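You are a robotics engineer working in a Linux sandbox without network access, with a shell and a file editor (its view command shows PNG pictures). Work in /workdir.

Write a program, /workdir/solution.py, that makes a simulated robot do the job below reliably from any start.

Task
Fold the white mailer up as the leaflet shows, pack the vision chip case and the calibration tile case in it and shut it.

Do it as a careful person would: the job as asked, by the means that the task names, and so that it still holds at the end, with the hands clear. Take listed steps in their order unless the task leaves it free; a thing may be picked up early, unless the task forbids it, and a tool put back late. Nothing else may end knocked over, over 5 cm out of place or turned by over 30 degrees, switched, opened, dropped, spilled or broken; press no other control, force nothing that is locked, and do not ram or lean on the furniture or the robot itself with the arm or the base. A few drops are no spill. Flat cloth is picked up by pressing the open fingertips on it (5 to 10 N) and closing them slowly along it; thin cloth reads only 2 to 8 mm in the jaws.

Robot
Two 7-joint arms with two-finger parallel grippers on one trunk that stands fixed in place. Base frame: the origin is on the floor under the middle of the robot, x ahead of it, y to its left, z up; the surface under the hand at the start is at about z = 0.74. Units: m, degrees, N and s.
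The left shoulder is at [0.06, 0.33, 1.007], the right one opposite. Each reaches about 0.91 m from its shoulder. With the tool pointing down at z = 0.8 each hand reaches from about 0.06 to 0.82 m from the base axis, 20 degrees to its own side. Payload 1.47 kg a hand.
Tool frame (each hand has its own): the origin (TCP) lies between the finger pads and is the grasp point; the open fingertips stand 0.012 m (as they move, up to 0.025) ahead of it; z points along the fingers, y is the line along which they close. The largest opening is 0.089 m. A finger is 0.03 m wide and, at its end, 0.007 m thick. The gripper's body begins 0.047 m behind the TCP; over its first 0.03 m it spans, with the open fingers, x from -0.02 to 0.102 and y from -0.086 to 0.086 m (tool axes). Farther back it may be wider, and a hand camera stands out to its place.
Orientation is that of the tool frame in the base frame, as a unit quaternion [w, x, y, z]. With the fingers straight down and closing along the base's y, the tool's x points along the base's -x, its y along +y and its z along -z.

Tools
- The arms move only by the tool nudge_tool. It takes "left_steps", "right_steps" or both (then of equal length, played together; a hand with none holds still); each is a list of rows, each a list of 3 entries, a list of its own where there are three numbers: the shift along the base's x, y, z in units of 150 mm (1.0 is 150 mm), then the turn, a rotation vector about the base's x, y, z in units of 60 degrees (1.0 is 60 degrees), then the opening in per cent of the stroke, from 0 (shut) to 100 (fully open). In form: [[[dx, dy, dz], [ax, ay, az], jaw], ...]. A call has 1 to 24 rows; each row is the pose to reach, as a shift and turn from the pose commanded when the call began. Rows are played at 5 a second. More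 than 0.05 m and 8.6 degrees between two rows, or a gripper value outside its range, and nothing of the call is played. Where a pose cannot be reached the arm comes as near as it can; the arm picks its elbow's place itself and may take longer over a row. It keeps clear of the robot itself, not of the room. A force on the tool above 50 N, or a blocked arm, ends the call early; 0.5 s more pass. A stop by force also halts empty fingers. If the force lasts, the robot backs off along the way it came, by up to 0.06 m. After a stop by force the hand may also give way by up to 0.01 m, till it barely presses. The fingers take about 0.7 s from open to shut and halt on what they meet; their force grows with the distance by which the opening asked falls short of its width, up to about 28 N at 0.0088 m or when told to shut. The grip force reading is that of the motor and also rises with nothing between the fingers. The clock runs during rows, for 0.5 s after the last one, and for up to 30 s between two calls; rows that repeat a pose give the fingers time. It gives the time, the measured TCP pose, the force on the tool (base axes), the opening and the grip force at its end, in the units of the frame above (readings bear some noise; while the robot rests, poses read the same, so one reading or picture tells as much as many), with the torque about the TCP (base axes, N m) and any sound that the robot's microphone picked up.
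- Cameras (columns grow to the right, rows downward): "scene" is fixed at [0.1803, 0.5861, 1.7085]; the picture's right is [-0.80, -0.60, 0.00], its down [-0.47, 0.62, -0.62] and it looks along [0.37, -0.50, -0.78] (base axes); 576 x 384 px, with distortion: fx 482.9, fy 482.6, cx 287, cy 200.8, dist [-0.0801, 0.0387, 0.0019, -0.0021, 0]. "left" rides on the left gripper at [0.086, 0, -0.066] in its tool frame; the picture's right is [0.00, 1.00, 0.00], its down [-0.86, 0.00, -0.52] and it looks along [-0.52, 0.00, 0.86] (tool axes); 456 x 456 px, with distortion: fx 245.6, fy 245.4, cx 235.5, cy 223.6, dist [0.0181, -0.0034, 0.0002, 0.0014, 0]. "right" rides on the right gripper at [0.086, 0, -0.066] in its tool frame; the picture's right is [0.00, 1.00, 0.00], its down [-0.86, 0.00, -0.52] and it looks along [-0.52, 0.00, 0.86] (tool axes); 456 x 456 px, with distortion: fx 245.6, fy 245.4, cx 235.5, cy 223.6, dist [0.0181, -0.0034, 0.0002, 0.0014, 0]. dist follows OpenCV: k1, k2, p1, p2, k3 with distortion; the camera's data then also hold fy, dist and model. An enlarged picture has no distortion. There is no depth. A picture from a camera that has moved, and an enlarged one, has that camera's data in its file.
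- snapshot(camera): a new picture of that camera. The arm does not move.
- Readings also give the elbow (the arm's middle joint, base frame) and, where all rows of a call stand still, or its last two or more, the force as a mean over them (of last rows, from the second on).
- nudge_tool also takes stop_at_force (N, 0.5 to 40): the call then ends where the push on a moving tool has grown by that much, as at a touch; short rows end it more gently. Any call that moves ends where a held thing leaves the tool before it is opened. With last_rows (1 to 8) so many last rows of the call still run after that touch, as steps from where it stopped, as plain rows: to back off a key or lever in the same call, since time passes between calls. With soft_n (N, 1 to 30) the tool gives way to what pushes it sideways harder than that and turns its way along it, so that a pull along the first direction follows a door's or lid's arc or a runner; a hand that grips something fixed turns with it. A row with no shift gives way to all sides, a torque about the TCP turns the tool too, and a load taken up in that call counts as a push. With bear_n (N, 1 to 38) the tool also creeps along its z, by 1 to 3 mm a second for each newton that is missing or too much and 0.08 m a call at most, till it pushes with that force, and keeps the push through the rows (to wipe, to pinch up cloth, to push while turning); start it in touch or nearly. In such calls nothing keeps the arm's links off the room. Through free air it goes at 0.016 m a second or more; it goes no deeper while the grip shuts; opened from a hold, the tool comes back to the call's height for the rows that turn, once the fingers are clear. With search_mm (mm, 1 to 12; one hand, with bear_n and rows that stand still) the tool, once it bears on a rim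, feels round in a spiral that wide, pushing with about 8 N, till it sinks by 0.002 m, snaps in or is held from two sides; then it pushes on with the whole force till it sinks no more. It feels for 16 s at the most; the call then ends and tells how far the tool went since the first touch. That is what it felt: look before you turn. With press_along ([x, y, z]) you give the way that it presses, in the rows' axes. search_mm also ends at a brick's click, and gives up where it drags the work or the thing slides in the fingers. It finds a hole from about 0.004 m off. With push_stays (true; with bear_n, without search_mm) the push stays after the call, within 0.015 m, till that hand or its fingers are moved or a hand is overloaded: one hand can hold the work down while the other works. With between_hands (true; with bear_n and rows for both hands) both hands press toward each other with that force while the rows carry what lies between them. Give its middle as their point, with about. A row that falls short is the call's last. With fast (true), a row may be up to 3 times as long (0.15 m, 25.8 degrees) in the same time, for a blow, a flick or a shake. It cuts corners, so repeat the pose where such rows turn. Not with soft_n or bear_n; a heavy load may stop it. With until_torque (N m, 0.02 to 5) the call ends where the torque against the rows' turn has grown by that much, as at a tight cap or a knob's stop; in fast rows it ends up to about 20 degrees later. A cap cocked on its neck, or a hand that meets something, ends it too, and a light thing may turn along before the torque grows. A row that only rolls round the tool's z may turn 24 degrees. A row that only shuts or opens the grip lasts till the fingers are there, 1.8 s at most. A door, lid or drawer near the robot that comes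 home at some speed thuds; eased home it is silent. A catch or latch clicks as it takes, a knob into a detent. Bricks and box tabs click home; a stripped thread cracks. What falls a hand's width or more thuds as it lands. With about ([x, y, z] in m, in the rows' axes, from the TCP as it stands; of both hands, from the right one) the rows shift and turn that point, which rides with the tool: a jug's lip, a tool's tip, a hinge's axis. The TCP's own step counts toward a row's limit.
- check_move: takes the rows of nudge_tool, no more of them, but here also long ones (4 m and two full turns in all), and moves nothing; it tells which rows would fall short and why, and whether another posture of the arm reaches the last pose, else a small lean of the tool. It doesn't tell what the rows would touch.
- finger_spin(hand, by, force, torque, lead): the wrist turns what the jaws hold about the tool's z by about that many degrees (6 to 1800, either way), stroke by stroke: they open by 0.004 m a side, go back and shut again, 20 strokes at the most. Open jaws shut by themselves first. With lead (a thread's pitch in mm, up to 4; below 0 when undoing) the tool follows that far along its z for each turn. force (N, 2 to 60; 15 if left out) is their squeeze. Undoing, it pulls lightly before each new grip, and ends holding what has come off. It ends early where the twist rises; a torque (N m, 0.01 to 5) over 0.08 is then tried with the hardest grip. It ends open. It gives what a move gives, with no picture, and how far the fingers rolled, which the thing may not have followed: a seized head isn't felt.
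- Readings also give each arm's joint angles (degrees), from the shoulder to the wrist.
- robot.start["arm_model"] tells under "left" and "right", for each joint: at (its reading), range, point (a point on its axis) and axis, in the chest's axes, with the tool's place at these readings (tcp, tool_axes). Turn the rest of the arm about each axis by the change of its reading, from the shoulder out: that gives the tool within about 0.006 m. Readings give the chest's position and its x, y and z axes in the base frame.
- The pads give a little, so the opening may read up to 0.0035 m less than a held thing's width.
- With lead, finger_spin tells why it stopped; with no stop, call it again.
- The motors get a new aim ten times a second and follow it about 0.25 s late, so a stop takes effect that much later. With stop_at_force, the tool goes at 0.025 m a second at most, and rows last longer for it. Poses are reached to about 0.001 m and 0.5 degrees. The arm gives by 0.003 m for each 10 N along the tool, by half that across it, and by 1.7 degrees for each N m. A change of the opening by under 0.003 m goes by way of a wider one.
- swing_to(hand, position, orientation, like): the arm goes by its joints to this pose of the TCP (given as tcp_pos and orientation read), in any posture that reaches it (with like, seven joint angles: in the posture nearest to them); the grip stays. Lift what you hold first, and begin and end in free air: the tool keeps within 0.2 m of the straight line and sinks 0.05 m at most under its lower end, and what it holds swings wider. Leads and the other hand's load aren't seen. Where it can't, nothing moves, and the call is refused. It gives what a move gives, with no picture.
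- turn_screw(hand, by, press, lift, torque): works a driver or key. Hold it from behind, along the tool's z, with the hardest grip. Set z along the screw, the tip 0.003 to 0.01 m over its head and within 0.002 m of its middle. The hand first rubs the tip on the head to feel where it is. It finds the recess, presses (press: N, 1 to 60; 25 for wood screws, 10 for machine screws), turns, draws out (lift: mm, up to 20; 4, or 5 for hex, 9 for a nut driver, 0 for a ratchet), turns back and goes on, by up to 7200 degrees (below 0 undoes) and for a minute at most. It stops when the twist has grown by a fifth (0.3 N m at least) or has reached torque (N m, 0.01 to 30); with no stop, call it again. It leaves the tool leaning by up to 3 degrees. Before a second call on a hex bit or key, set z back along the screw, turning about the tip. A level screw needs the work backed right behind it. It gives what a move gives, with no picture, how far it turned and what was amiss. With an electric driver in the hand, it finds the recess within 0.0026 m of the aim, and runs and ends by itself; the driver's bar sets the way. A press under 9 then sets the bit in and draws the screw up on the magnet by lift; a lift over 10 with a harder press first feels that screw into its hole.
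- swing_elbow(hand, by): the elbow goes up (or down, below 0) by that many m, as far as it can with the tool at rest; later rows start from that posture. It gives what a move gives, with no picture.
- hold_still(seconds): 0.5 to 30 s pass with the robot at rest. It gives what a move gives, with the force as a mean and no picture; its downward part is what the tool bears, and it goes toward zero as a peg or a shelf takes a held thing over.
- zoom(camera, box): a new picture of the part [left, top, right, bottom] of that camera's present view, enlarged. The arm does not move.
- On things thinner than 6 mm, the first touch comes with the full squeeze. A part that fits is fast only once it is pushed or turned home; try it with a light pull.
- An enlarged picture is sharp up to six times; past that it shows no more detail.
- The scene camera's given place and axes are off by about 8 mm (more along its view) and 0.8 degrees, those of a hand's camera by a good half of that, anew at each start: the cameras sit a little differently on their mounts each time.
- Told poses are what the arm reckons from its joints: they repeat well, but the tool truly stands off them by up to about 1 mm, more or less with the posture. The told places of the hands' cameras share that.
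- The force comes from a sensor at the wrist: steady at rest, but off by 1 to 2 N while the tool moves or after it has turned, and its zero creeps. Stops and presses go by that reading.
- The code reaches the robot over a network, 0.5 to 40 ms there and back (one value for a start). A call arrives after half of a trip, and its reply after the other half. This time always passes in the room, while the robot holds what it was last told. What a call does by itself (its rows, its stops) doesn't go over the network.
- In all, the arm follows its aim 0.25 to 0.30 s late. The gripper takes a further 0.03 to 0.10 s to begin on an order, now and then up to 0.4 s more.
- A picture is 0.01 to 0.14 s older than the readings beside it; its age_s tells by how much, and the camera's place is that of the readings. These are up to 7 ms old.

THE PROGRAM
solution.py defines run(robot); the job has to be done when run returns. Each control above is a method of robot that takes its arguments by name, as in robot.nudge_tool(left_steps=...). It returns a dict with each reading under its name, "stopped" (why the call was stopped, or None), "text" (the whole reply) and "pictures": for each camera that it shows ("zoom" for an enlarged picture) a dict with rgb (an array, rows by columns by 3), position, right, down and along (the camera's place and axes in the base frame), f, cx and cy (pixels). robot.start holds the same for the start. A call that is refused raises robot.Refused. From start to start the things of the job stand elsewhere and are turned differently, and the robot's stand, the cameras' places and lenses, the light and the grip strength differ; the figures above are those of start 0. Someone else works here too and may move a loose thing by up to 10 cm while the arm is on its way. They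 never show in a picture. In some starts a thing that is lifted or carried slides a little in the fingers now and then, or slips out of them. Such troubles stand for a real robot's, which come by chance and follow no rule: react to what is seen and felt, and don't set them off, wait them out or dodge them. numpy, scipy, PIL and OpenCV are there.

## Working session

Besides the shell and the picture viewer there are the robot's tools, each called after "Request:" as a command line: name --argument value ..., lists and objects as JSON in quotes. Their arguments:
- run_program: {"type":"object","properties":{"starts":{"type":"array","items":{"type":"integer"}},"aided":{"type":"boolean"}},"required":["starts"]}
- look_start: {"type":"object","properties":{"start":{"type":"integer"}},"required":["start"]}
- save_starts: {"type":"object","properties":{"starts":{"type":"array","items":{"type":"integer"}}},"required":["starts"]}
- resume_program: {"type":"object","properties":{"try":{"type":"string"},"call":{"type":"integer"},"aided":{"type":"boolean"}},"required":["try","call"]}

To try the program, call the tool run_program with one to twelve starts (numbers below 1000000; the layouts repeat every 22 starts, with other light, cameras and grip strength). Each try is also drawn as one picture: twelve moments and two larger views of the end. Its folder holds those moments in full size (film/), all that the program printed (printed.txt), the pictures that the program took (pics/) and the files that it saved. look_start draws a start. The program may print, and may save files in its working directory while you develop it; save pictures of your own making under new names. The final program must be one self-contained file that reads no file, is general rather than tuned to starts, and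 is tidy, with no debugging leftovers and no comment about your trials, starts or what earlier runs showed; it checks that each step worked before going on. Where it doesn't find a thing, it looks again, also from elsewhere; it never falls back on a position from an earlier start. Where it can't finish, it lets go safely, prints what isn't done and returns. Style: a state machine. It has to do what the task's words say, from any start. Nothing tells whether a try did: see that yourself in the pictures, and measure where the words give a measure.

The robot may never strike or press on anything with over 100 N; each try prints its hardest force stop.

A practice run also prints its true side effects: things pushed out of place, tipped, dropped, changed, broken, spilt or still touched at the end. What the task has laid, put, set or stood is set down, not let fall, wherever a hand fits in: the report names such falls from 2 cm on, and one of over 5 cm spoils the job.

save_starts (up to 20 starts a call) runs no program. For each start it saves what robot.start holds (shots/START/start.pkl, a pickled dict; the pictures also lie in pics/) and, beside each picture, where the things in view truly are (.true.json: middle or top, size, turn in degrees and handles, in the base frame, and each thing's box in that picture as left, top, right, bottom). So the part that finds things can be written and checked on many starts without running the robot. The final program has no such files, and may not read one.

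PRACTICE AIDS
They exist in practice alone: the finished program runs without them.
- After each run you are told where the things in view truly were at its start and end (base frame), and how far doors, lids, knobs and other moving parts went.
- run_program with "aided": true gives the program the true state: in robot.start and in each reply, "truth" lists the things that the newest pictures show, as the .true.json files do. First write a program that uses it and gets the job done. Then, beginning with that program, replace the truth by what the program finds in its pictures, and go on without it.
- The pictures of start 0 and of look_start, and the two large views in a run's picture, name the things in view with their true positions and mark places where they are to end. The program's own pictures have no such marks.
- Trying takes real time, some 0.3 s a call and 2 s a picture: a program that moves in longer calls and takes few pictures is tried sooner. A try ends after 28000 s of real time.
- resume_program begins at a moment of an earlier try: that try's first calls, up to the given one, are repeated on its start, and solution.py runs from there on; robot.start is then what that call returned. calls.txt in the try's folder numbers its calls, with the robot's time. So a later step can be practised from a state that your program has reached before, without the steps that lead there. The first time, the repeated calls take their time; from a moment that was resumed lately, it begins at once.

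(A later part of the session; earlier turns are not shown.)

View /workdir/view/packed058.png

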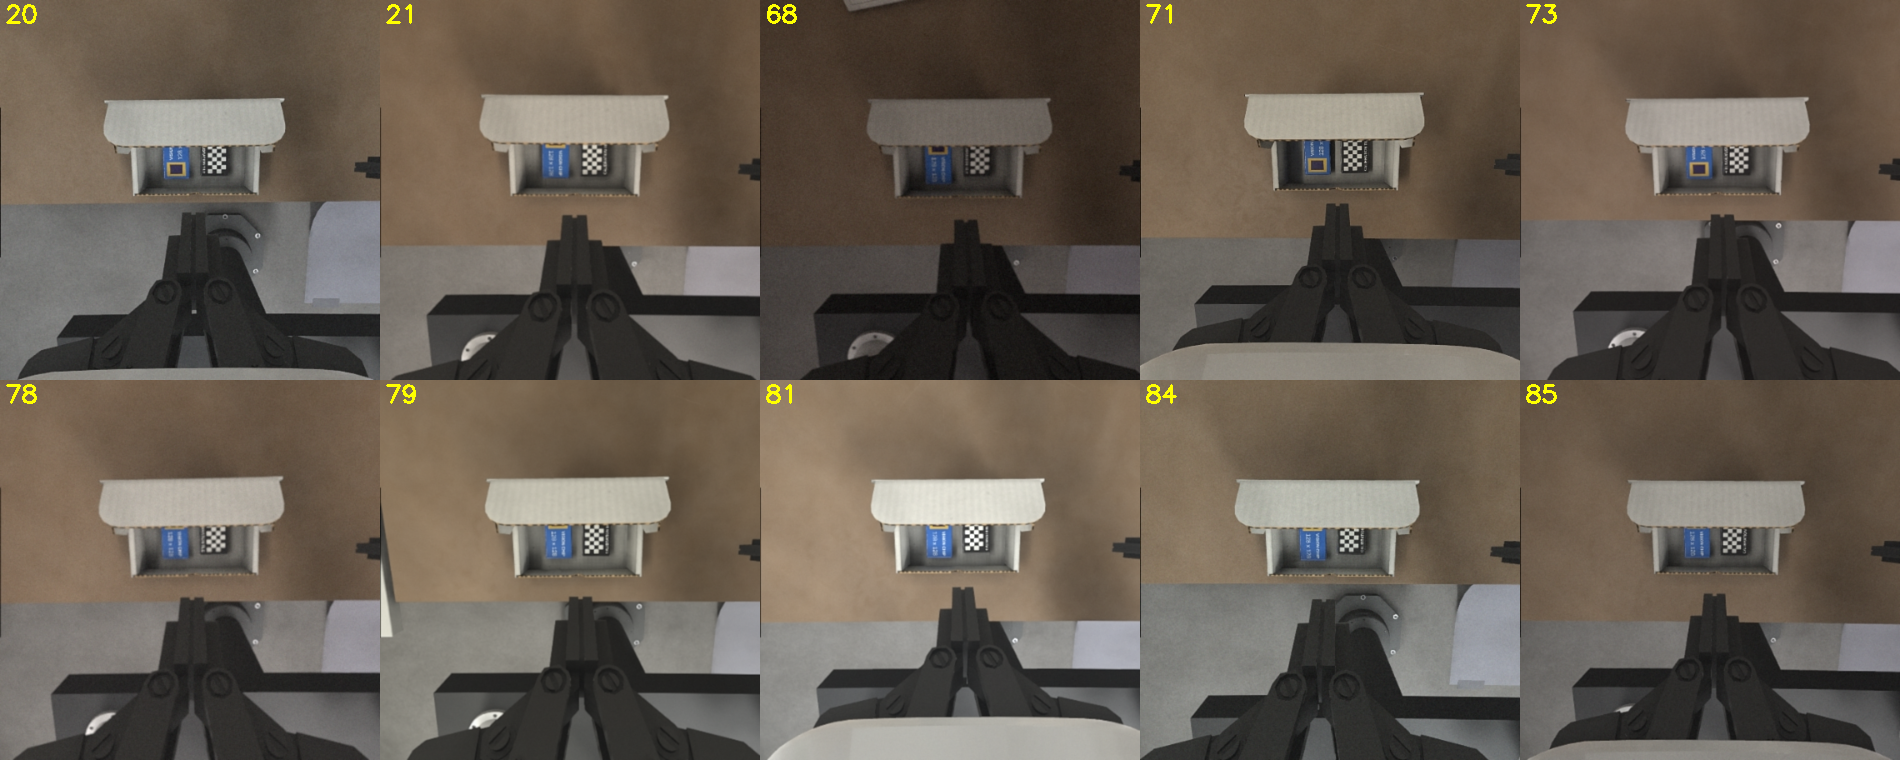

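View /workdir/view/shut058.png

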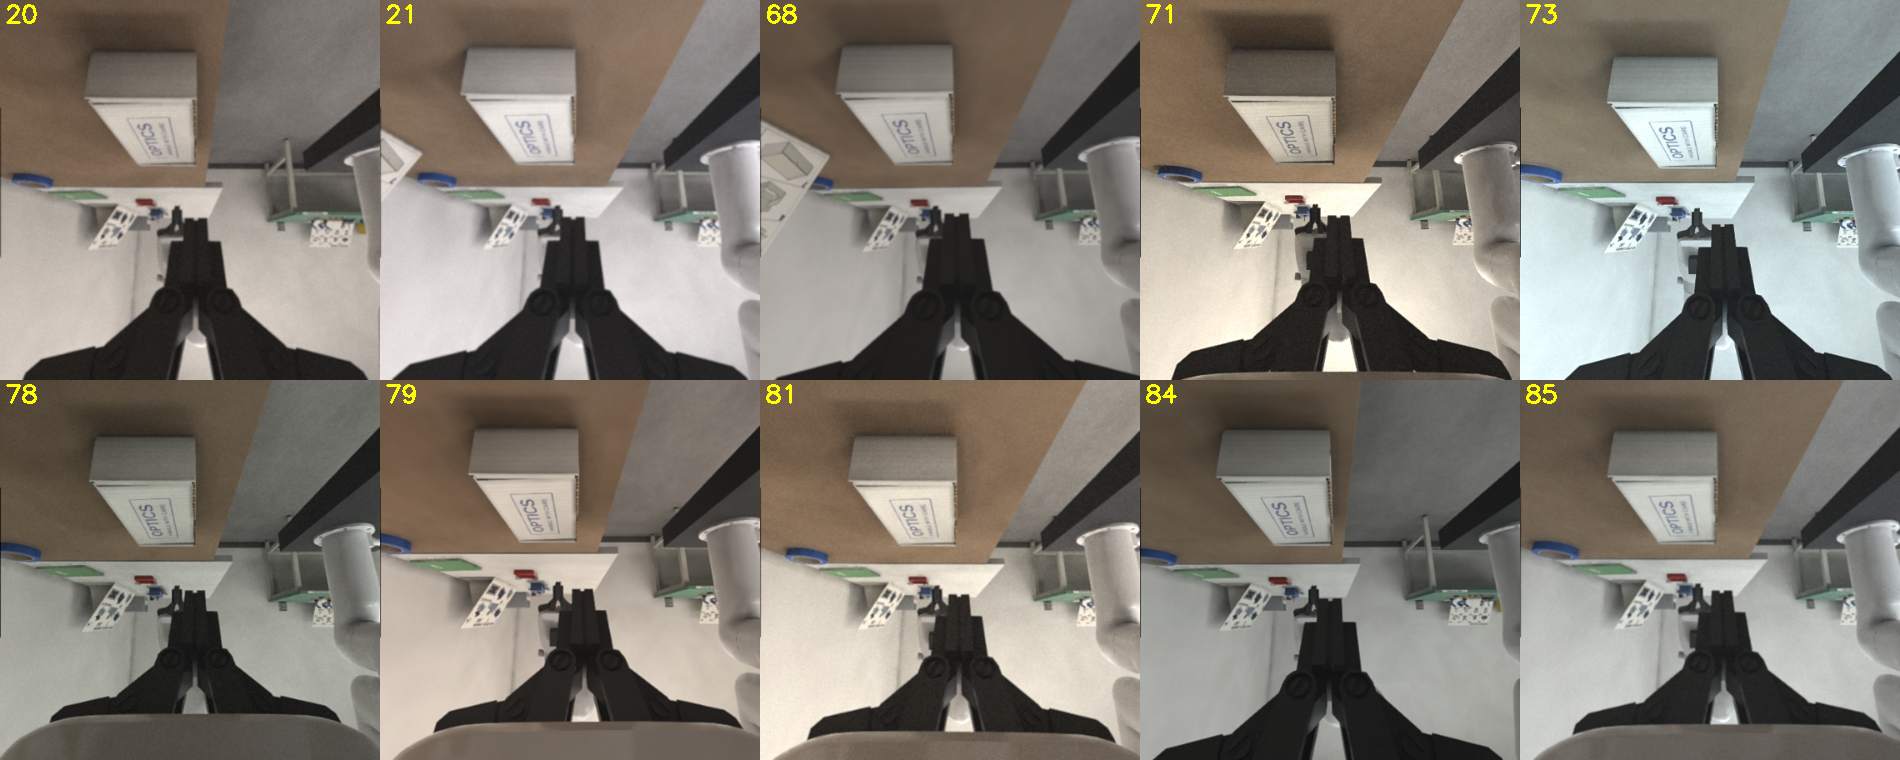

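View /workdir/runs/058_start21/film.png

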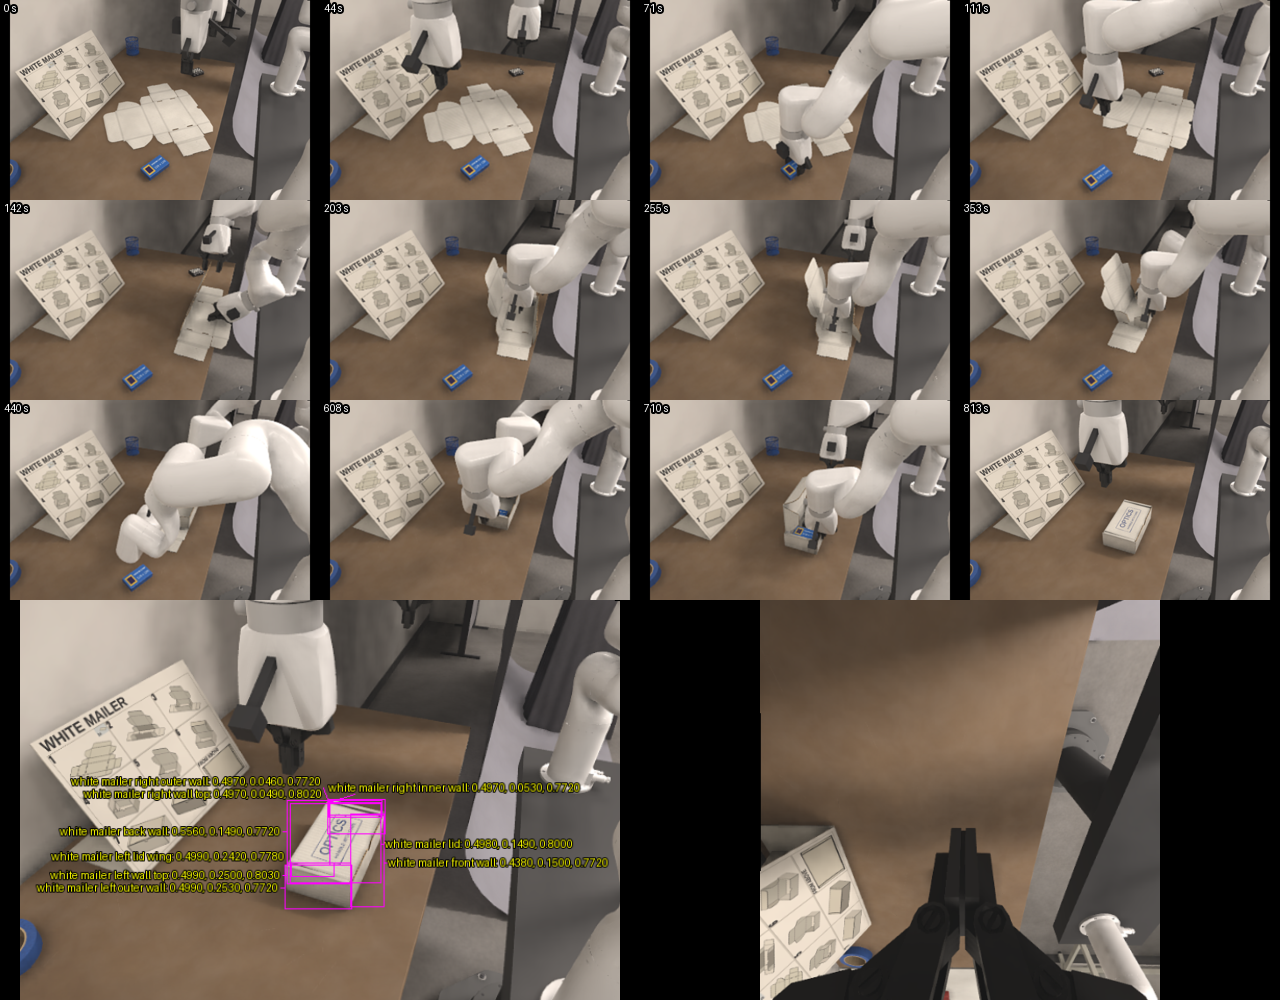

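Request:
run_program --starts '[88,89,91,92,94,96,97,98,99,102,104,105]'

```text
start 88: the program ran to its end; ended at 769 s after 364 calls; force stops 0; side effects: none; picture: runs/059_start88/film.png
truly, at the start (base frame, m): white mailer middle [0.539, 0.015, 0.741], turned -42.0 degrees; vision chip case middle [0.697, 0.401, 0.749], turned -159.0 degrees; white mailer inside top [0.541, 0.018, 0.743], turned -42.0 degrees; calibration tile case middle [0.572, -0.242, 0.749], turned -171.0 degrees; white mailer left lid wing middle [0.573, 0.224, 0.741], turned to 0.0 degrees (shut 90.0, open 0.0); white mailer left back ear middle [0.504, 0.165, 0.741], turned to 0.0 degrees (shut 90.0, open 0.0); white mailer left inner wall middle [0.389, 0.15, 0.741], turned to 0.0 degrees (shut 90.0, open 0.0); white mailer left wall top middle [0.414, 0.128, 0.741], turned to -0.0 degrees (shut 90.0, open 0.0); white mailer front wall middle [0.479, -0.051, 0.741], turned to 0.0 degrees (shut 90.0, open 0.0); white mailer right front ear middle [0.573, -0.135, 0.741], turned to -0.0 degrees (shut 90.0, open 0.0); white mailer left outer wall middle [0.439, 0.105, 0.741], turned to -0.0 degrees (shut 90.0, open 0.0); white mailer lid middle [0.657, 0.147, 0.741], turned to -0.0 degrees (shut 90.0, open 0.0); white mailer back wall middle [0.599, 0.082, 0.741], turned to -0.0 degrees (shut 90.0, open 0.0); white mailer left front ear middle [0.386, 0.034, 0.741], turned to -0.0 degrees (shut 90.0, open 0.0); white mailer tuck flap middle [0.714, 0.21, 0.741], turned to -0.0 degrees (shut 90.0, open 0.0); white mailer right outer wall middle [0.638, -0.074, 0.741], turned to -0.0 degrees (shut 90.0, open 0.0)
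truly, at the end (base frame, m): white mailer left wall top middle [0.493, 0.254, 0.802], turned to 92.4 degrees (shut 90.0, open 0.0); white mailer left lid wing middle [0.493, 0.245, 0.778], turned to 92.6 degrees (shut 90.0, open 0.0); white mailer left outer wall middle [0.493, 0.258, 0.772], turned to 89.6 degrees (shut 90.0, open 0.0); white mailer left inner wall middle [0.493, 0.25, 0.772], turned to 86.9 degrees (shut 90.0, open 0.0); white mailer lid middle [0.494, 0.154, 0.8], turned to 91.1 degrees (shut 90.0, open 0.0); white mailer back wall middle [0.552, 0.154, 0.772], turned to 91.2 degrees (shut 90.0, open 0.0); white mailer front wall middle [0.434, 0.154, 0.772], turned to 89.1 degrees (shut 90.0, open 0.0); white mailer tuck flap middle [0.437, 0.154, 0.771], turned to 88.5 degrees (shut 90.0, open 0.0); white mailer right wall top middle [0.494, 0.054, 0.802], turned to 93.3 degrees (shut 90.0, open 0.0); white mailer right lid wing middle [0.495, 0.062, 0.778], turned to 89.0 degrees (shut 90.0, open 0.0); white mailer right inner wall middle [0.494, 0.058, 0.772], turned to 86.0 degrees (shut 90.0, open 0.0); white mailer right outer wall middle [0.494, 0.051, 0.772], turned to 89.6 degrees (shut 90.0, open 0.0)
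truly, parts that move: white mailer left lid wing turns from 90 (shut) to 0 (open) degrees: 0 at the start, -0.1 to 157.5 on the way, 92.6 at the end; white mailer left back ear turns from 90 (shut) to 0 (open) degrees: 0 at the start, 0 to 146 on the way, 89.5 at the end; white mailer left inner wall turns from 90 (shut) to 0 (open) degrees: 0 at the start, 0 to 110.6 on the way, 86.9 at the end; white mailer left wall top turns from 90 (shut) to 0 (open) degrees: -0 at the start, -0 to 99.4 on the way, 92.4 at the end; white mailer front wall turns from 90 (shut) to 0 (open) degrees: 0 at the start, -7.9 to 146.2 on the way, 89.1 at the end; white mailer right front ear turns from 90 (shut) to 0 (open) degrees: -0 at the start, -27.2 to 160.9 on the way, 89.5 at the end; white mailer left outer wall turns from 90 (shut) to 0 (open) degrees: -0 at the start, -0 to 90.5 on the way, 89.6 at the end; white mailer lid turns from 90 (shut) to 0 (open) degrees: -0 at the start, -3.3 to 91.1 on the way, 91.1 at the end
The mailer is folded, packed and shut.

start 89: the program ran to its end; ended at 930 s after 441 calls; force stops 0; side effects: none; picture: runs/059_start89/film.png
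truly, at the start (base frame, m): white mailer middle [0.48, 0.093, 0.741], turned -74.0 degrees; vision chip case middle [0.533, 0.376, 0.749], turned -141.0 degrees; white mailer inside top [0.484, 0.094, 0.743], turned -74.0 degrees; calibration tile case middle [0.644, -0.192, 0.749], turned 48.0 degrees; white mailer right front ear middle [0.429, -0.053, 0.741], turned to -0.0 degrees (shut 90.0, open 0.0); white mailer right outer wall middle [0.516, -0.037, 0.741], turned to -0.0 degrees (shut 90.0, open 0.0); white mailer left wall top middle [0.435, 0.254, 0.741], turned to 0.0 degrees (shut 90.0, open 0.0); white mailer right wall top middle [0.525, -0.069, 0.741], turned to 0.0 degrees (shut 90.0, open 0.0); white mailer left outer wall middle [0.445, 0.222, 0.741], turned to -0.0 degrees (shut 90.0, open 0.0); white mailer left front ear middle [0.362, 0.19, 0.741], turned to -0.0 degrees (shut 90.0, open 0.0); white mailer left inner wall middle [0.427, 0.286, 0.741], turned to 0.0 degrees (shut 90.0, open 0.0); white mailer right inner wall middle [0.534, -0.101, 0.741], turned to 0.0 degrees (shut 90.0, open 0.0); white mailer left back ear middle [0.532, 0.238, 0.741], turned to 0.0 degrees (shut 90.0, open 0.0); white mailer front wall middle [0.394, 0.069, 0.741], turned to 0.0 degrees (shut 90.0, open 0.0); white mailer right back ear middle [0.599, -0.005, 0.741], turned to 0.0 degrees (shut 90.0, open 0.0); white mailer back wall middle [0.567, 0.117, 0.741], turned to -0.0 degrees (shut 90.0, open 0.0)
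truly, at the end (base frame, m): white mailer left wall top middle [0.491, 0.253, 0.802], turned to 92.3 degrees (shut 90.0, open 0.0); white mailer left lid wing middle [0.491, 0.245, 0.778], turned to 89.2 degrees (shut 90.0, open 0.0); white mailer left outer wall middle [0.491, 0.256, 0.772], turned to 89.6 degrees (shut 90.0, open 0.0); white mailer left inner wall middle [0.491, 0.249, 0.772], turned to 87.1 degrees (shut 90.0, open 0.0); white mailer lid middle [0.491, 0.152, 0.8], turned to 91.1 degrees (shut 90.0, open 0.0); white mailer back wall middle [0.549, 0.152, 0.772], turned to 91.2 degrees (shut 90.0, open 0.0); white mailer front wall middle [0.431, 0.153, 0.772], turned to 89.1 degrees (shut 90.0, open 0.0); white mailer tuck flap middle [0.434, 0.153, 0.771], turned to 88.5 degrees (shut 90.0, open 0.0); white mailer right wall top middle [0.49, 0.052, 0.802], turned to 93.1 degrees (shut 90.0, open 0.0); white mailer right lid wing middle [0.49, 0.06, 0.778], turned to 89.1 degrees (shut 90.0, open 0.0); white mailer right inner wall middle [0.49, 0.056, 0.772], turned to 86.3 degrees (shut 90.0, open 0.0); white mailer right outer wall middle [0.49, 0.049, 0.772], turned to 89.6 degrees (shut 90.0, open 0.0)
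truly, parts that move: white mailer right front ear turns from 90 (shut) to 0 (open) degrees: -0 at the start, -28.8 to 161 on the way, 89.5 at the end; white mailer right outer wall turns from 90 (shut) to 0 (open) degrees: -0 at the start, -0 to 90.4 on the way, 89.6 at the end; white mailer left wall top turns from 90 (shut) to 0 (open) degrees: 0 at the start, 0 to 99.4 on the way, 92.3 at the end; white mailer right wall top turns from 90 (shut) to 0 (open) degrees: 0 at the start, 0 to 99.5 on the way, 93.1 at the end; white mailer left outer wall turns from 90 (shut) to 0 (open) degrees: -0 at the start, -0 to 90.4 on the way, 89.6 at the end; white mailer left front ear turns from 90 (shut) to 0 (open) degrees: -0 at the start, -28.8 to 160.4 on the way, 89.5 at the end; white mailer left inner wall turns from 90 (shut) to 0 (open) degrees: 0 at the start, 0 to 110.5 on the way, 87.1 at the end; white mailer right inner wall turns from 90 (shut) to 0 (open) degrees: 0 at the start, 0 to 106.6 on the way, 86.3 at the end
Trying to pack the vision chip case: a move was stopped in row 9 (left hand): the held thing left the tool; the commanded pose is now the measured one
Trying to pack the vision chip case: it is not done yet
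Trying to pack the calibration tile case: a move was stopped in row 19 (right hand): the held thing left the tool; the commanded pose is now the measured one
Trying to pack the calibration tile case: it is not done yet
Trying to pack the calibration tile case: a move was stopped in row 12 (right hand): the held thing left the tool; the commanded pose is now the measured one
Trying to pack the calibration tile case: it is not done yet
The mailer is folded, packed and shut.

start 91: the program ran to its end; ended at 787 s after 360 calls; force stops 0; side effects: none; picture: runs/059_start91/film.png
truly, at the start (base frame, m): white mailer middle [0.518, 0.012, 0.741], turned -127.0 degrees; vision chip case middle [0.559, 0.454, 0.749], turned -43.0 degrees; white mailer inside top [0.521, 0.01, 0.743], turned -127.0 degrees; calibration tile case middle [0.685, -0.303, 0.749], turned -137.0 degrees; white mailer left front ear middle [0.524, 0.166, 0.741], turned to -0.0 degrees (shut 90.0, open 0.0); white mailer left inner wall middle [0.64, 0.172, 0.741], turned to 0.0 degrees (shut 90.0, open 0.0); white mailer left wall top middle [0.62, 0.145, 0.741], turned to 0.0 degrees (shut 90.0, open 0.0); white mailer right inner wall middle [0.396, -0.148, 0.741], turned to 0.0 degrees (shut 90.0, open 0.0); white mailer left outer wall middle [0.599, 0.118, 0.741], turned to -0.0 degrees (shut 90.0, open 0.0); white mailer right wall top middle [0.416, -0.121, 0.741], turned to 0.0 degrees (shut 90.0, open 0.0); white mailer right outer wall middle [0.437, -0.095, 0.741], turned to -0.0 degrees (shut 90.0, open 0.0); white mailer right back ear middle [0.511, -0.142, 0.741], turned to 0.0 degrees (shut 90.0, open 0.0); white mailer right front ear middle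 [0.371, -0.035, 0.741], turned to -0.0 degrees (shut 90.0, open 0.0); white mailer right lid wing middle [0.59, -0.187, 0.741], turned to 0.0 degrees (shut 90.0, open 0.0); white mailer front wall middle [0.447, 0.066, 0.741], turned to 0.0 degrees (shut 90.0, open 0.0); white mailer back wall middle [0.589, -0.042, 0.741], turned to -0.0 degrees (shut 90.0, open 0.0)
truly, at the end (base frame, m): white mailer left wall top middle [0.493, 0.251, 0.802], turned to 92.2 degrees (shut 90.0, open 0.0); white mailer left lid wing middle [0.493, 0.242, 0.778], turned to 91.4 degrees (shut 90.0, open 0.0); white mailer left outer wall middle [0.493, 0.254, 0.772], turned to 89.6 degrees (shut 90.0, open 0.0); white mailer left inner wall middle [0.493, 0.247, 0.772], turned to 87.1 degrees (shut 90.0, open 0.0); white mailer lid middle [0.493, 0.151, 0.8], turned to 91.1 degrees (shut 90.0, open 0.0); white mailer back wall middle [0.551, 0.151, 0.772], turned to 91.2 degrees (shut 90.0, open 0.0); white mailer front wall middle [0.433, 0.151, 0.772], turned to 89.1 degrees (shut 90.0, open 0.0); white mailer right wall top middle [0.493, 0.05, 0.802], turned to 92.3 degrees (shut 90.0, open 0.0); white mailer right lid wing middle [0.493, 0.058, 0.778], turned to 89.3 degrees (shut 90.0, open 0.0); white mailer right inner wall middle [0.493, 0.054, 0.772], turned to 87.1 degrees (shut 90.0, open 0.0); white mailer right outer wall middle [0.493, 0.047, 0.772], turned to 89.6 degrees (shut 90.0, open 0.0)
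truly, parts that move: white mailer left front ear turns from 90 (shut) to 0 (open) degrees: -0 at the start, -28.6 to 160.8 on the way, 89.5 at the end; white mailer left inner wall turns from 90 (shut) to 0 (open) degrees: 0 at the start, 0 to 109.5 on the way, 87.1 at the end; white mailer left wall top turns from 90 (shut) to 0 (open) degrees: 0 at the start, 0 to 99.4 on the way, 92.2 at the end; white mailer right inner wall turns from 90 (shut) to 0 (open) degrees: 0 at the start, 0 to 107.5 on the way, 87.1 at the end; white mailer left outer wall turns from 90 (shut) to 0 (open) degrees: -0 at the start, -0 to 90.4 on the way, 89.6 at the end; white mailer right wall top turns from 90 (shut) to 0 (open) degrees: 0 at the start, 0 to 99.4 on the way, 92.3 at the end; white mailer right outer wall turns from 90 (shut) to 0 (open) degrees: -0 at the start, -0 to 90.4 on the way, 89.6 at the end; white mailer right back ear turns from 90 (shut) to 0 (open) degrees: 0 at the start, 0 to 142.9 on the way, 89.5 at the end
The mailer is folded, packed and shut.

start 92: the program ran to its end; ended at 862 s after 405 calls; force stops 0; side effects: none; picture: runs/059_start92/film.png
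truly, at the start (base frame, m): white mailer middle [0.562, -0.059, 0.741], turned 9.0 degrees; vision chip case middle [0.659, 0.304, 0.749], turned 66.0 degrees; white mailer inside top [0.562, -0.055, 0.743], turned 9.0 degrees; calibration tile case middle [0.663, -0.278, 0.749], turned -133.0 degrees; white mailer left front ear middle [0.452, -0.166, 0.741], turned to -0.0 degrees (shut 90.0, open 0.0); white mailer left inner wall middle [0.364, -0.091, 0.741], turned to -0.0 degrees (shut 90.0, open 0.0); white mailer left wall top middle [0.396, -0.086, 0.741], turned to -0.0 degrees (shut 90.0, open 0.0); white mailer left outer wall middle [0.43, -0.081, 0.741], turned to -0.0 degrees (shut 90.0, open 0.0); white mailer front wall middle [0.576, -0.147, 0.741], turned to 0.0 degrees (shut 90.0, open 0.0); white mailer left back ear middle [0.424, 0.008, 0.741], turned to 0.0 degrees (shut 90.0, open 0.0); scrap tray middle [0.68, 0.815, 0.751], turned -90.0 degrees
truly, at the end (base frame, m): white mailer left wall top middle [0.496, 0.25, 0.803], turned to 90.1 degrees (shut 90.0, open 0.0); white mailer left lid wing middle [0.497, 0.242, 0.778], turned to 89.1 degrees (shut 90.0, open 0.0); white mailer left outer wall middle [0.496, 0.254, 0.772], turned to 89.5 degrees (shut 90.0, open 0.0); white mailer left inner wall middle [0.496, 0.246, 0.772], turned to 89.2 degrees (shut 90.0, open 0.0); white mailer lid middle [0.496, 0.15, 0.8], turned to 91.2 degrees (shut 90.0, open 0.0); white mailer back wall middle [0.554, 0.15, 0.772], turned to 91.1 degrees (shut 90.0, open 0.0); white mailer front wall middle [0.436, 0.15, 0.772], turned to 89.2 degrees (shut 90.0, open 0.0); white mailer tuck flap middle [0.439, 0.15, 0.771], turned to 88.4 degrees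 (shut 90.0, open 0.0); white mailer right wall top middle [0.495, 0.05, 0.803], turned to 88.1 degrees (shut 90.0, open 0.0); white mailer right lid wing middle [0.496, 0.058, 0.778], turned to 89.6 degrees (shut 90.0, open 0.0); white mailer right inner wall middle [0.495, 0.054, 0.773], turned to 91.2 degrees (shut 90.0, open 0.0); white mailer right outer wall middle [0.495, 0.047, 0.772], turned to 89.5 degrees (shut 90.0, open 0.0)
truly, parts that move: white mailer left front ear turns from 90 (shut) to 0 (open) degrees: -0 at the start, -28.3 to 161.2 on the way, 89.5 at the end; white mailer left inner wall turns from 90 (shut) to 0 (open) degrees: -0 at the start, -0 to 110.1 on the way, 89.2 at the end; white mailer left wall top turns from 90 (shut) to 0 (open) degrees: -0 at the start, -0 to 99.3 on the way, 90.1 at the end; white mailer left outer wall turns from 90 (shut) to 0 (open) degrees: -0 at the start, -0 to 90.4 on the way, 89.5 at the end; white mailer front wall turns from 90 (shut) to 0 (open) degrees: 0 at the start, -9 to 147.1 on the way, 89.2 at the end; white mailer left back ear turns from 90 (shut) to 0 (open) degrees: 0 at the start, 0 to 143.5 on the way, 89.5 at the end; white mailer tuck flap turns from 90 (shut) to 0 (open) degrees: -0 at the start, -0.2 to 120.3 on the way, 88.4 at the end; white mailer lid turns from 90 (shut) to 0 (open) degrees: -0 at the start, -3.5 to 91.3 on the way, 91.2 at the end
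Trying to pack the calibration tile case: a move was stopped in row 10 (right hand): the held thing left the tool; the commanded pose is now the measured one
Trying to pack the calibration tile case: it is not done yet
The mailer is folded, packed and shut.

start 94: the program ran to its end; ended at 784 s after 365 calls; force stops 0; side effects: none; picture: runs/059_start94/film.png
truly, at the start (base frame, m): white mailer middle [0.555, -0.059, 0.741], turned -124.0 degrees; vision chip case middle [0.651, 0.286, 0.749], turned 0.0 degrees; white mailer inside top [0.559, -0.061, 0.743], turned -124.0 degrees; calibration tile case middle [0.66, -0.389, 0.749], turned 47.0 degrees; scrap tray middle [0.73, 0.865, 0.751], turned -90.0 degrees
truly, at the end (base frame, m): white mailer left wall top middle [0.509, 0.249, 0.803], turned to 89.8 degrees (shut 90.0, open 0.0); white mailer left lid wing middle [0.509, 0.241, 0.778], turned to 89.1 degrees (shut 90.0, open 0.0); white mailer left outer wall middle [0.509, 0.252, 0.772], turned to 89.5 degrees (shut 90.0, open 0.0); white mailer left inner wall middle [0.509, 0.245, 0.773], turned to 89.6 degrees (shut 90.0, open 0.0); white mailer lid middle [0.509, 0.149, 0.8], turned to 91.4 degrees (shut 90.0, open 0.0); white mailer front wall middle [0.449, 0.149, 0.772], turned to 89.4 degrees (shut 90.0, open 0.0); white mailer back wall middle [0.567, 0.148, 0.772], turned to 90.9 degrees (shut 90.0, open 0.0); white mailer right wall top middle [0.508, 0.049, 0.802], turned to 92.4 degrees (shut 90.0, open 0.0); white mailer right lid wing middle [0.508, 0.057, 0.778], turned to 89.5 degrees (shut 90.0, open 0.0); white mailer right inner wall middle [0.508, 0.052, 0.772], turned to 86.9 degrees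 (shut 90.0, open 0.0); white mailer right outer wall middle [0.508, 0.045, 0.772], turned to 89.6 degrees (shut 90.0, open 0.0)
truly, parts that move: white mailer right inner wall turns from 90 (shut) to 0 (open) degrees: 0 at the start, 0 to 107.3 on the way, 86.9 at the end; white mailer right wall top turns from 90 (shut) to 0 (open) degrees: 0 at the start, 0 to 99.3 on the way, 92.4 at the end; white mailer right back ear turns from 90 (shut) to 0 (open) degrees: 0 at the start, 0 to 144.5 on the way, 89.5 at the end; white mailer right outer wall turns from 90 (shut) to 0 (open) degrees: -0 at the start, -0 to 90.5 on the way, 89.6 at the end; white mailer right lid wing turns from 90 (shut) to 0 (open) degrees: 0 at the start, 0 to 153.9 on the way, 89.5 at the end; white mailer right front ear turns from 90 (shut) to 0 (open) degrees: -0 at the start, -27.9 to 160.7 on the way, 89.5 at the end; white mailer left front ear turns from 90 (shut) to 0 (open) degrees: -0 at the start, -27.9 to 160.7 on the way, 89.5 at the end; white mailer back wall turns from 90 (shut) to 0 (open) degrees: -0 at the start, -4.9 to 133.2 on the way, 90.9 at the end
The mailer is folded, packed and shut.

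start 96: the program ran to its end; ended at 798 s after 366 calls; force stops 0; side effects: none; picture: runs/059_start96/film.png
truly, at the start (base frame, m): white mailer middle [0.57, 0.041, 0.741], turned -92.0 degrees; vision chip case middle [0.654, 0.415, 0.749], turned 53.0 degrees; white mailer inside top [0.574, 0.041, 0.743], turned -92.0 degrees; calibration tile case middle [0.701, -0.238, 0.749], turned 135.0 degrees; white mailer left inner wall middle [0.578, 0.242, 0.741], turned to 0.0 degrees (shut 90.0, open 0.0); white mailer left wall top middle [0.576, 0.209, 0.741], turned to 0.0 degrees (shut 90.0, open 0.0); white mailer left outer wall middle [0.575, 0.175, 0.741], turned to -0.0 degrees (shut 90.0, open 0.0); white mailer left front ear middle [0.487, 0.17, 0.741], turned to -0.0 degrees (shut 90.0, open 0.0); white mailer left back ear middle [0.663, 0.164, 0.741], turned to 0.0 degrees (shut 90.0, open 0.0); white mailer left lid wing middle [0.753, 0.149, 0.741], turned to 0.0 degrees (shut 90.0, open 0.0); white mailer front wall middle [0.481, 0.044, 0.741], turned to -0.0 degrees (shut 90.0, open 0.0); white mailer back wall middle [0.66, 0.038, 0.741], turned to -0.0 degrees (shut 90.0, open 0.0); white mailer lid middle [0.748, 0.035, 0.741], turned to -0.0 degrees (shut 90.0, open 0.0)
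truly, at the end (base frame, m): white mailer left wall top middle [0.56, 0.252, 0.802], turned to 91.2 degrees (shut 90.0, open 0.0); white mailer left lid wing middle [0.561, 0.244, 0.778], turned to 89.9 degrees (shut 90.0, open 0.0); white mailer left outer wall middle [0.56, 0.255, 0.772], turned to 89.6 degrees (shut 90.0, open 0.0); white mailer left inner wall middle [0.56, 0.248, 0.772], turned to 88.1 degrees (shut 90.0, open 0.0); white mailer lid middle [0.56, 0.152, 0.8], turned to 91.1 degrees (shut 90.0, open 0.0); white mailer front wall middle [0.501, 0.152, 0.772], turned to 89.1 degrees (shut 90.0, open 0.0); white mailer tuck flap middle [0.504, 0.152, 0.771], turned to 88.5 degrees (shut 90.0, open 0.0); white mailer back wall middle [0.619, 0.152, 0.772], turned to 91.2 degrees (shut 90.0, open 0.0); white mailer right wall top middle [0.56, 0.052, 0.802], turned to 92.1 degrees (shut 90.0, open 0.0); white mailer right lid wing middle [0.56, 0.06, 0.778], turned to 89.0 degrees (shut 90.0, open 0.0); white mailer right inner wall middle [0.56, 0.056, 0.772], turned to 87.2 degrees (shut 90.0, open 0.0); white mailer right outer wall middle [0.56, 0.048, 0.772], turned to 89.6 degrees (shut 90.0, open 0.0)
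truly, parts that move: white mailer left inner wall turns from 90 (shut) to 0 (open) degrees: 0 at the start, 0 to 108 on the way, 88.1 at the end; white mailer left wall top turns from 90 (shut) to 0 (open) degrees: 0 at the start, 0 to 99.3 on the way, 91.2 at the end; white mailer left outer wall turns from 90 (shut) to 0 (open) degrees: -0 at the start, -0 to 90.4 on the way, 89.6 at the end; white mailer left front ear turns from 90 (shut) to 0 (open) degrees: -0 at the start, -27.9 to 162.1 on the way, 89.5 at the end; white mailer left back ear turns from 90 (shut) to 0 (open) degrees: 0 at the start, 0 to 143.3 on the way, 89.5 at the end; white mailer left lid wing turns from 90 (shut) to 0 (open) degrees: 0 at the start, -0.1 to 153.9 on the way, 89.9 at the end; white mailer front wall turns from 90 (shut) to 0 (open) degrees: -0 at the start, -8 to 147 on the way, 89.1 at the end; white mailer back wall turns from 90 (shut) to 0 (open) degrees: -0 at the start, -4.3 to 132.7 on the way, 91.2 at the end
The mailer is folded, packed and shut.

start 97: the program ran to its end; ended at 800 s after 370 calls; force stops 0; side effects: none; picture: runs/059_start97/film.png
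truly, at the start (base frame, m): white mailer middle [0.618, 0.037, 0.741], turned 43.0 degrees; vision chip case middle [0.512, 0.427, 0.749], turned 19.0 degrees; white mailer inside top [0.615, 0.04, 0.743], turned 43.0 degrees; calibration tile case middle [0.596, -0.229, 0.749], turned 63.0 degrees; white mailer left inner wall middle [0.471, -0.101, 0.741], turned to 0.0 degrees (shut 90.0, open 0.0); white mailer tuck flap middle [0.439, 0.228, 0.741], turned to -0.0 degrees (shut 90.0, open 0.0); white mailer left wall top middle [0.495, -0.078, 0.741], turned to 0.0 degrees (shut 90.0, open 0.0); white mailer lid middle [0.497, 0.166, 0.741], turned to -0.0 degrees (shut 90.0, open 0.0); white mailer left outer wall middle [0.52, -0.055, 0.741], turned to -0.0 degrees (shut 90.0, open 0.0); white mailer left lid wing middle [0.412, 0.089, 0.741], turned to 0.0 degrees (shut 90.0, open 0.0); white mailer left front ear middle [0.586, -0.114, 0.741], turned to -0.0 degrees (shut 90.0, open 0.0); white mailer left back ear middle [0.466, 0.015, 0.741], turned to 0.0 degrees (shut 90.0, open 0.0); white mailer right lid wing middle [0.579, 0.245, 0.741], turned to 0.0 degrees (shut 90.0, open 0.0); white mailer back wall middle [0.557, 0.102, 0.741], turned to -0.0 degrees (shut 90.0, open 0.0); white mailer right back ear middle [0.65, 0.188, 0.741], turned to 0.0 degrees (shut 90.0, open 0.0); white mailer front wall middle [0.679, -0.028, 0.741], turned to 0.0 degrees (shut 90.0, open 0.0)
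truly, at the end (base frame, m): white mailer left wall top middle [0.505, 0.251, 0.802], turned to 92.7 degrees (shut 90.0, open 0.0); white mailer left lid wing middle [0.505, 0.243, 0.778], turned to 89.8 degrees (shut 90.0, open 0.0); white mailer left outer wall middle [0.505, 0.254, 0.772], turned to 89.6 degrees (shut 90.0, open 0.0); white mailer left inner wall middle [0.505, 0.247, 0.772], turned to 86.6 degrees (shut 90.0, open 0.0); white mailer lid middle [0.505, 0.151, 0.8], turned to 91.1 degrees (shut 90.0, open 0.0); white mailer front wall middle [0.445, 0.151, 0.772], turned to 89.1 degrees (shut 90.0, open 0.0); white mailer tuck flap middle [0.448, 0.151, 0.771], turned to 88.5 degrees (shut 90.0, open 0.0); white mailer back wall middle [0.563, 0.15, 0.772], turned to 91.2 degrees (shut 90.0, open 0.0); white mailer right wall top middle [0.504, 0.05, 0.802], turned to 93.0 degrees (shut 90.0, open 0.0); white mailer right lid wing middle [0.504, 0.058, 0.778], turned to 89.8 degrees (shut 90.0, open 0.0); white mailer right inner wall middle [0.504, 0.054, 0.772], turned to 86.3 degrees (shut 90.0, open 0.0); white mailer right outer wall middle [0.504, 0.047, 0.772], turned to 89.6 degrees (shut 90.0, open 0.0)
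truly, parts that move: white mailer left inner wall turns from 90 (shut) to 0 (open) degrees: 0 at the start, 0 to 109.1 on the way, 86.6 at the end; white mailer tuck flap turns from 90 (shut) to 0 (open) degrees: -0 at the start, -0.2 to 120.3 on the way, 88.5 at the end; white mailer left wall top turns from 90 (shut) to 0 (open) degrees: 0 at the start, 0 to 98.7 on the way, 92.7 at the end; white mailer lid turns from 90 (shut) to 0 (open) degrees: -0 at the start, -3.5 to 91.1 on the way, 91.1 at the end; white mailer left outer wall turns from 90 (shut) to 0 (open) degrees: -0 at the start, -0 to 90.4 on the way, 89.6 at the end; white mailer left lid wing turns from 90 (shut) to 0 (open) degrees: 0 at the start, 0 to 153.5 on the way, 89.8 at the end; white mailer left front ear turns from 90 (shut) to 0 (open) degrees: -0 at the start, -27.9 to 161.5 on the way, 89.5 at the end; white mailer left back ear turns from 90 (shut) to 0 (open) degrees: 0 at the start, 0 to 144.9 on the way, 89.5 at the end
The mailer is folded, packed and shut.

start 98: the program ran to its end; ended at 847 s after 392 calls; force stops 0; side effects: none; picture: runs/059_start98/film.png
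truly, at the start (base frame, m): white mailer middle [0.594, -0.097, 0.741], turned 55.0 degrees; vision chip case middle [0.522, 0.223, 0.749], turned -39.0 degrees; white mailer inside top [0.59, -0.095, 0.743], turned 55.0 degrees; calibration tile case middle [0.685, -0.291, 0.749], turned 24.0 degrees; white mailer right lid wing middle [0.514, 0.099, 0.741], turned to 0.0 degrees (shut 90.0, open 0.0); white mailer tuck flap middle [0.38, 0.054, 0.741], turned to -0.0 degrees (shut 90.0, open 0.0); white mailer lid middle [0.449, 0.005, 0.741], turned to -0.0 degrees (shut 90.0, open 0.0); white mailer right back ear middle [0.595, 0.057, 0.741], turned to 0.0 degrees (shut 90.0, open 0.0); white mailer back wall middle [0.52, -0.045, 0.741], turned to -0.0 degrees (shut 90.0, open 0.0); white mailer left lid wing middle [0.382, -0.087, 0.741], turned to 0.0 degrees (shut 90.0, open 0.0); white mailer right outer wall middle [0.671, 0.012, 0.741], turned to -0.0 degrees (shut 90.0, open 0.0); white mailer right wall top middle [0.691, 0.04, 0.741], turned to 0.0 degrees (shut 90.0, open 0.0); white mailer left back ear middle [0.449, -0.149, 0.741], turned to 0.0 degrees (shut 90.0, open 0.0); white mailer right inner wall middle [0.71, 0.067, 0.741], turned to 0.0 degrees (shut 90.0, open 0.0); white mailer left outer wall middle [0.516, -0.207, 0.741], turned to -0.0 degrees (shut 90.0, open 0.0); white mailer right front ear middle [0.739, -0.046, 0.741], turned to -0.0 degrees (shut 90.0, open 0.0)
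truly, at the end (base frame, m): white mailer left wall top middle [0.507, 0.25, 0.802], turned to 92.0 degrees (shut 90.0, open 0.0); white mailer left lid wing middle [0.507, 0.242, 0.778], turned to 89.6 degrees (shut 90.0, open 0.0); white mailer left outer wall middle [0.507, 0.253, 0.772], turned to 89.6 degrees (shut 90.0, open 0.0); white mailer left inner wall middle [0.507, 0.246, 0.772], turned to 87.3 degrees (shut 90.0, open 0.0); white mailer lid middle [0.507, 0.15, 0.8], turned to 91.1 degrees (shut 90.0, open 0.0); white mailer front wall middle [0.447, 0.15, 0.772], turned to 89.2 degrees (shut 90.0, open 0.0); white mailer tuck flap middle [0.45, 0.15, 0.771], turned to 88.4 degrees (shut 90.0, open 0.0); white mailer back wall middle [0.565, 0.15, 0.772], turned to 91.2 degrees (shut 90.0, open 0.0); white mailer right wall top middle [0.507, 0.05, 0.802], turned to 92.4 degrees (shut 90.0, open 0.0); white mailer right lid wing middle [0.507, 0.058, 0.778], turned to 90.3 degrees (shut 90.0, open 0.0); white mailer right inner wall middle [0.507, 0.054, 0.772], turned to 86.9 degrees (shut 90.0, open 0.0); white mailer right outer wall middle [0.507, 0.046, 0.772], turned to 89.6 degrees (shut 90.0, open 0.0)
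truly, parts that move: white mailer right lid wing turns from 90 (shut) to 0 (open) degrees: 0 at the start, 0 to 154.2 on the way, 90.3 at the end; white mailer tuck flap turns from 90 (shut) to 0 (open) degrees: -0 at the start, -0.1 to 121.2 on the way, 88.4 at the end; white mailer lid turns from 90 (shut) to 0 (open) degrees: -0 at the start, -3.3 to 91.2 on the way, 91.1 at the end; white mailer right back ear turns from 90 (shut) to 0 (open) degrees: 0 at the start, 0 to 145.8 on the way, 89.5 at the end; white mailer back wall turns from 90 (shut) to 0 (open) degrees: -0 at the start, -4.5 to 132.7 on the way, 91.2 at the end; white mailer left lid wing turns from 90 (shut) to 0 (open) degrees: 0 at the start, -1.8 to 153.3 on the way, 89.6 at the end; white mailer right outer wall turns from 90 (shut) to 0 (open) degrees: -0 at the start, -0 to 90.5 on the way, 89.6 at the end; white mailer right wall top turns from 90 (shut) to 0 (open) degrees: 0 at the start, 0 to 99.3 on the way, 92.4 at the end
The mailer is folded, packed and shut.

start 99: the program ran to its end; ended at 973 s after 460 calls; force stops 0; side effects: none; picture: runs/059_start99/film.png
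truly, at the start (base frame, m): white mailer middle [0.538, -0.006, 0.741], turned -96.0 degrees; vision chip case middle [0.767, 0.266, 0.749], turned 128.0 degrees; white mailer inside top [0.542, -0.006, 0.743], turned -96.0 degrees; calibration tile case middle [0.755, -0.229, 0.749], turned -97.0 degrees
truly, at the end (base frame, m): white mailer left wall top middle [0.512, 0.252, 0.802], turned to 92.4 degrees (shut 90.0, open 0.0); white mailer left lid wing middle [0.513, 0.244, 0.778], turned to 90.2 degrees (shut 90.0, open 0.0); white mailer left outer wall middle [0.512, 0.255, 0.772], turned to 89.6 degrees (shut 90.0, open 0.0); white mailer left inner wall middle [0.512, 0.248, 0.772], turned to 86.9 degrees (shut 90.0, open 0.0); white mailer lid middle [0.512, 0.152, 0.8], turned to 91.9 degrees (shut 90.0, open 0.0); white mailer front wall middle [0.452, 0.152, 0.772], turned to 89.9 degrees (shut 90.0, open 0.0); white mailer tuck flap middle [0.455, 0.152, 0.771], turned to 87.6 degrees (shut 90.0, open 0.0); white mailer back wall middle [0.57, 0.151, 0.772], turned to 90.4 degrees (shut 90.0, open 0.0); white mailer right wall top middle [0.511, 0.051, 0.802], turned to 92.2 degrees (shut 90.0, open 0.0); white mailer right lid wing middle [0.512, 0.059, 0.778], turned to 89.0 degrees (shut 90.0, open 0.0); white mailer right inner wall middle [0.511, 0.055, 0.772], turned to 87.1 degrees (shut 90.0, open 0.0); white mailer right outer wall middle [0.511, 0.048, 0.772], turned to 89.6 degrees (shut 90.0, open 0.0)
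truly, parts that move: white mailer right inner wall turns from 90 (shut) to 0 (open) degrees: 0 at the start, 0 to 108.8 on the way, 87.1 at the end; white mailer right wall top turns from 90 (shut) to 0 (open) degrees: 0 at the start, 0 to 99.1 on the way, 92.2 at the end; white mailer left inner wall turns from 90 (shut) to 0 (open) degrees: 0 at the start, 0 to 108.3 on the way, 86.9 at the end; white mailer left wall top turns from 90 (shut) to 0 (open) degrees: 0 at the start, 0 to 99.3 on the way, 92.4 at the end; white mailer right outer wall turns from 90 (shut) to 0 (open) degrees: -0 at the start, -0 to 90.4 on the way, 89.6 at the end; white mailer left front ear turns from 90 (shut) to 0 (open) degrees: -0 at the start, -34.4 to 160.9 on the way, 89.5 at the end; white mailer left outer wall turns from 90 (shut) to 0 (open) degrees: -0 at the start, -0 to 90.4 on the way, 89.6 at the end; white mailer right front ear turns from 90 (shut) to 0 (open) degrees: -0 at the start, -34.4 to 160.4 on the way, 89.5 at the end
Trying to pack the vision chip case: a move was stopped in row 20 (left hand): the held thing left the tool; the commanded pose is now the measured one
Trying to pack the vision chip case: it is not done yet
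Trying to pack the calibration tile case: a move was stopped in row 10 (right hand): the held thing left the tool; the commanded pose is now the measured one
Trying to pack the calibration tile case: it is not done yet
Trying to pack the calibration tile case: a move was stopped in row 12 (right hand): the held thing left the tool; the commanded pose is now the measured one
Trying to pack the calibration tile case: it is not done yet
The mailer is folded, packed and shut.

start 102: the program ran to its end; ended at 793 s after 369 calls; force stops 0; side effects: none; picture: runs/059_start102/film.png
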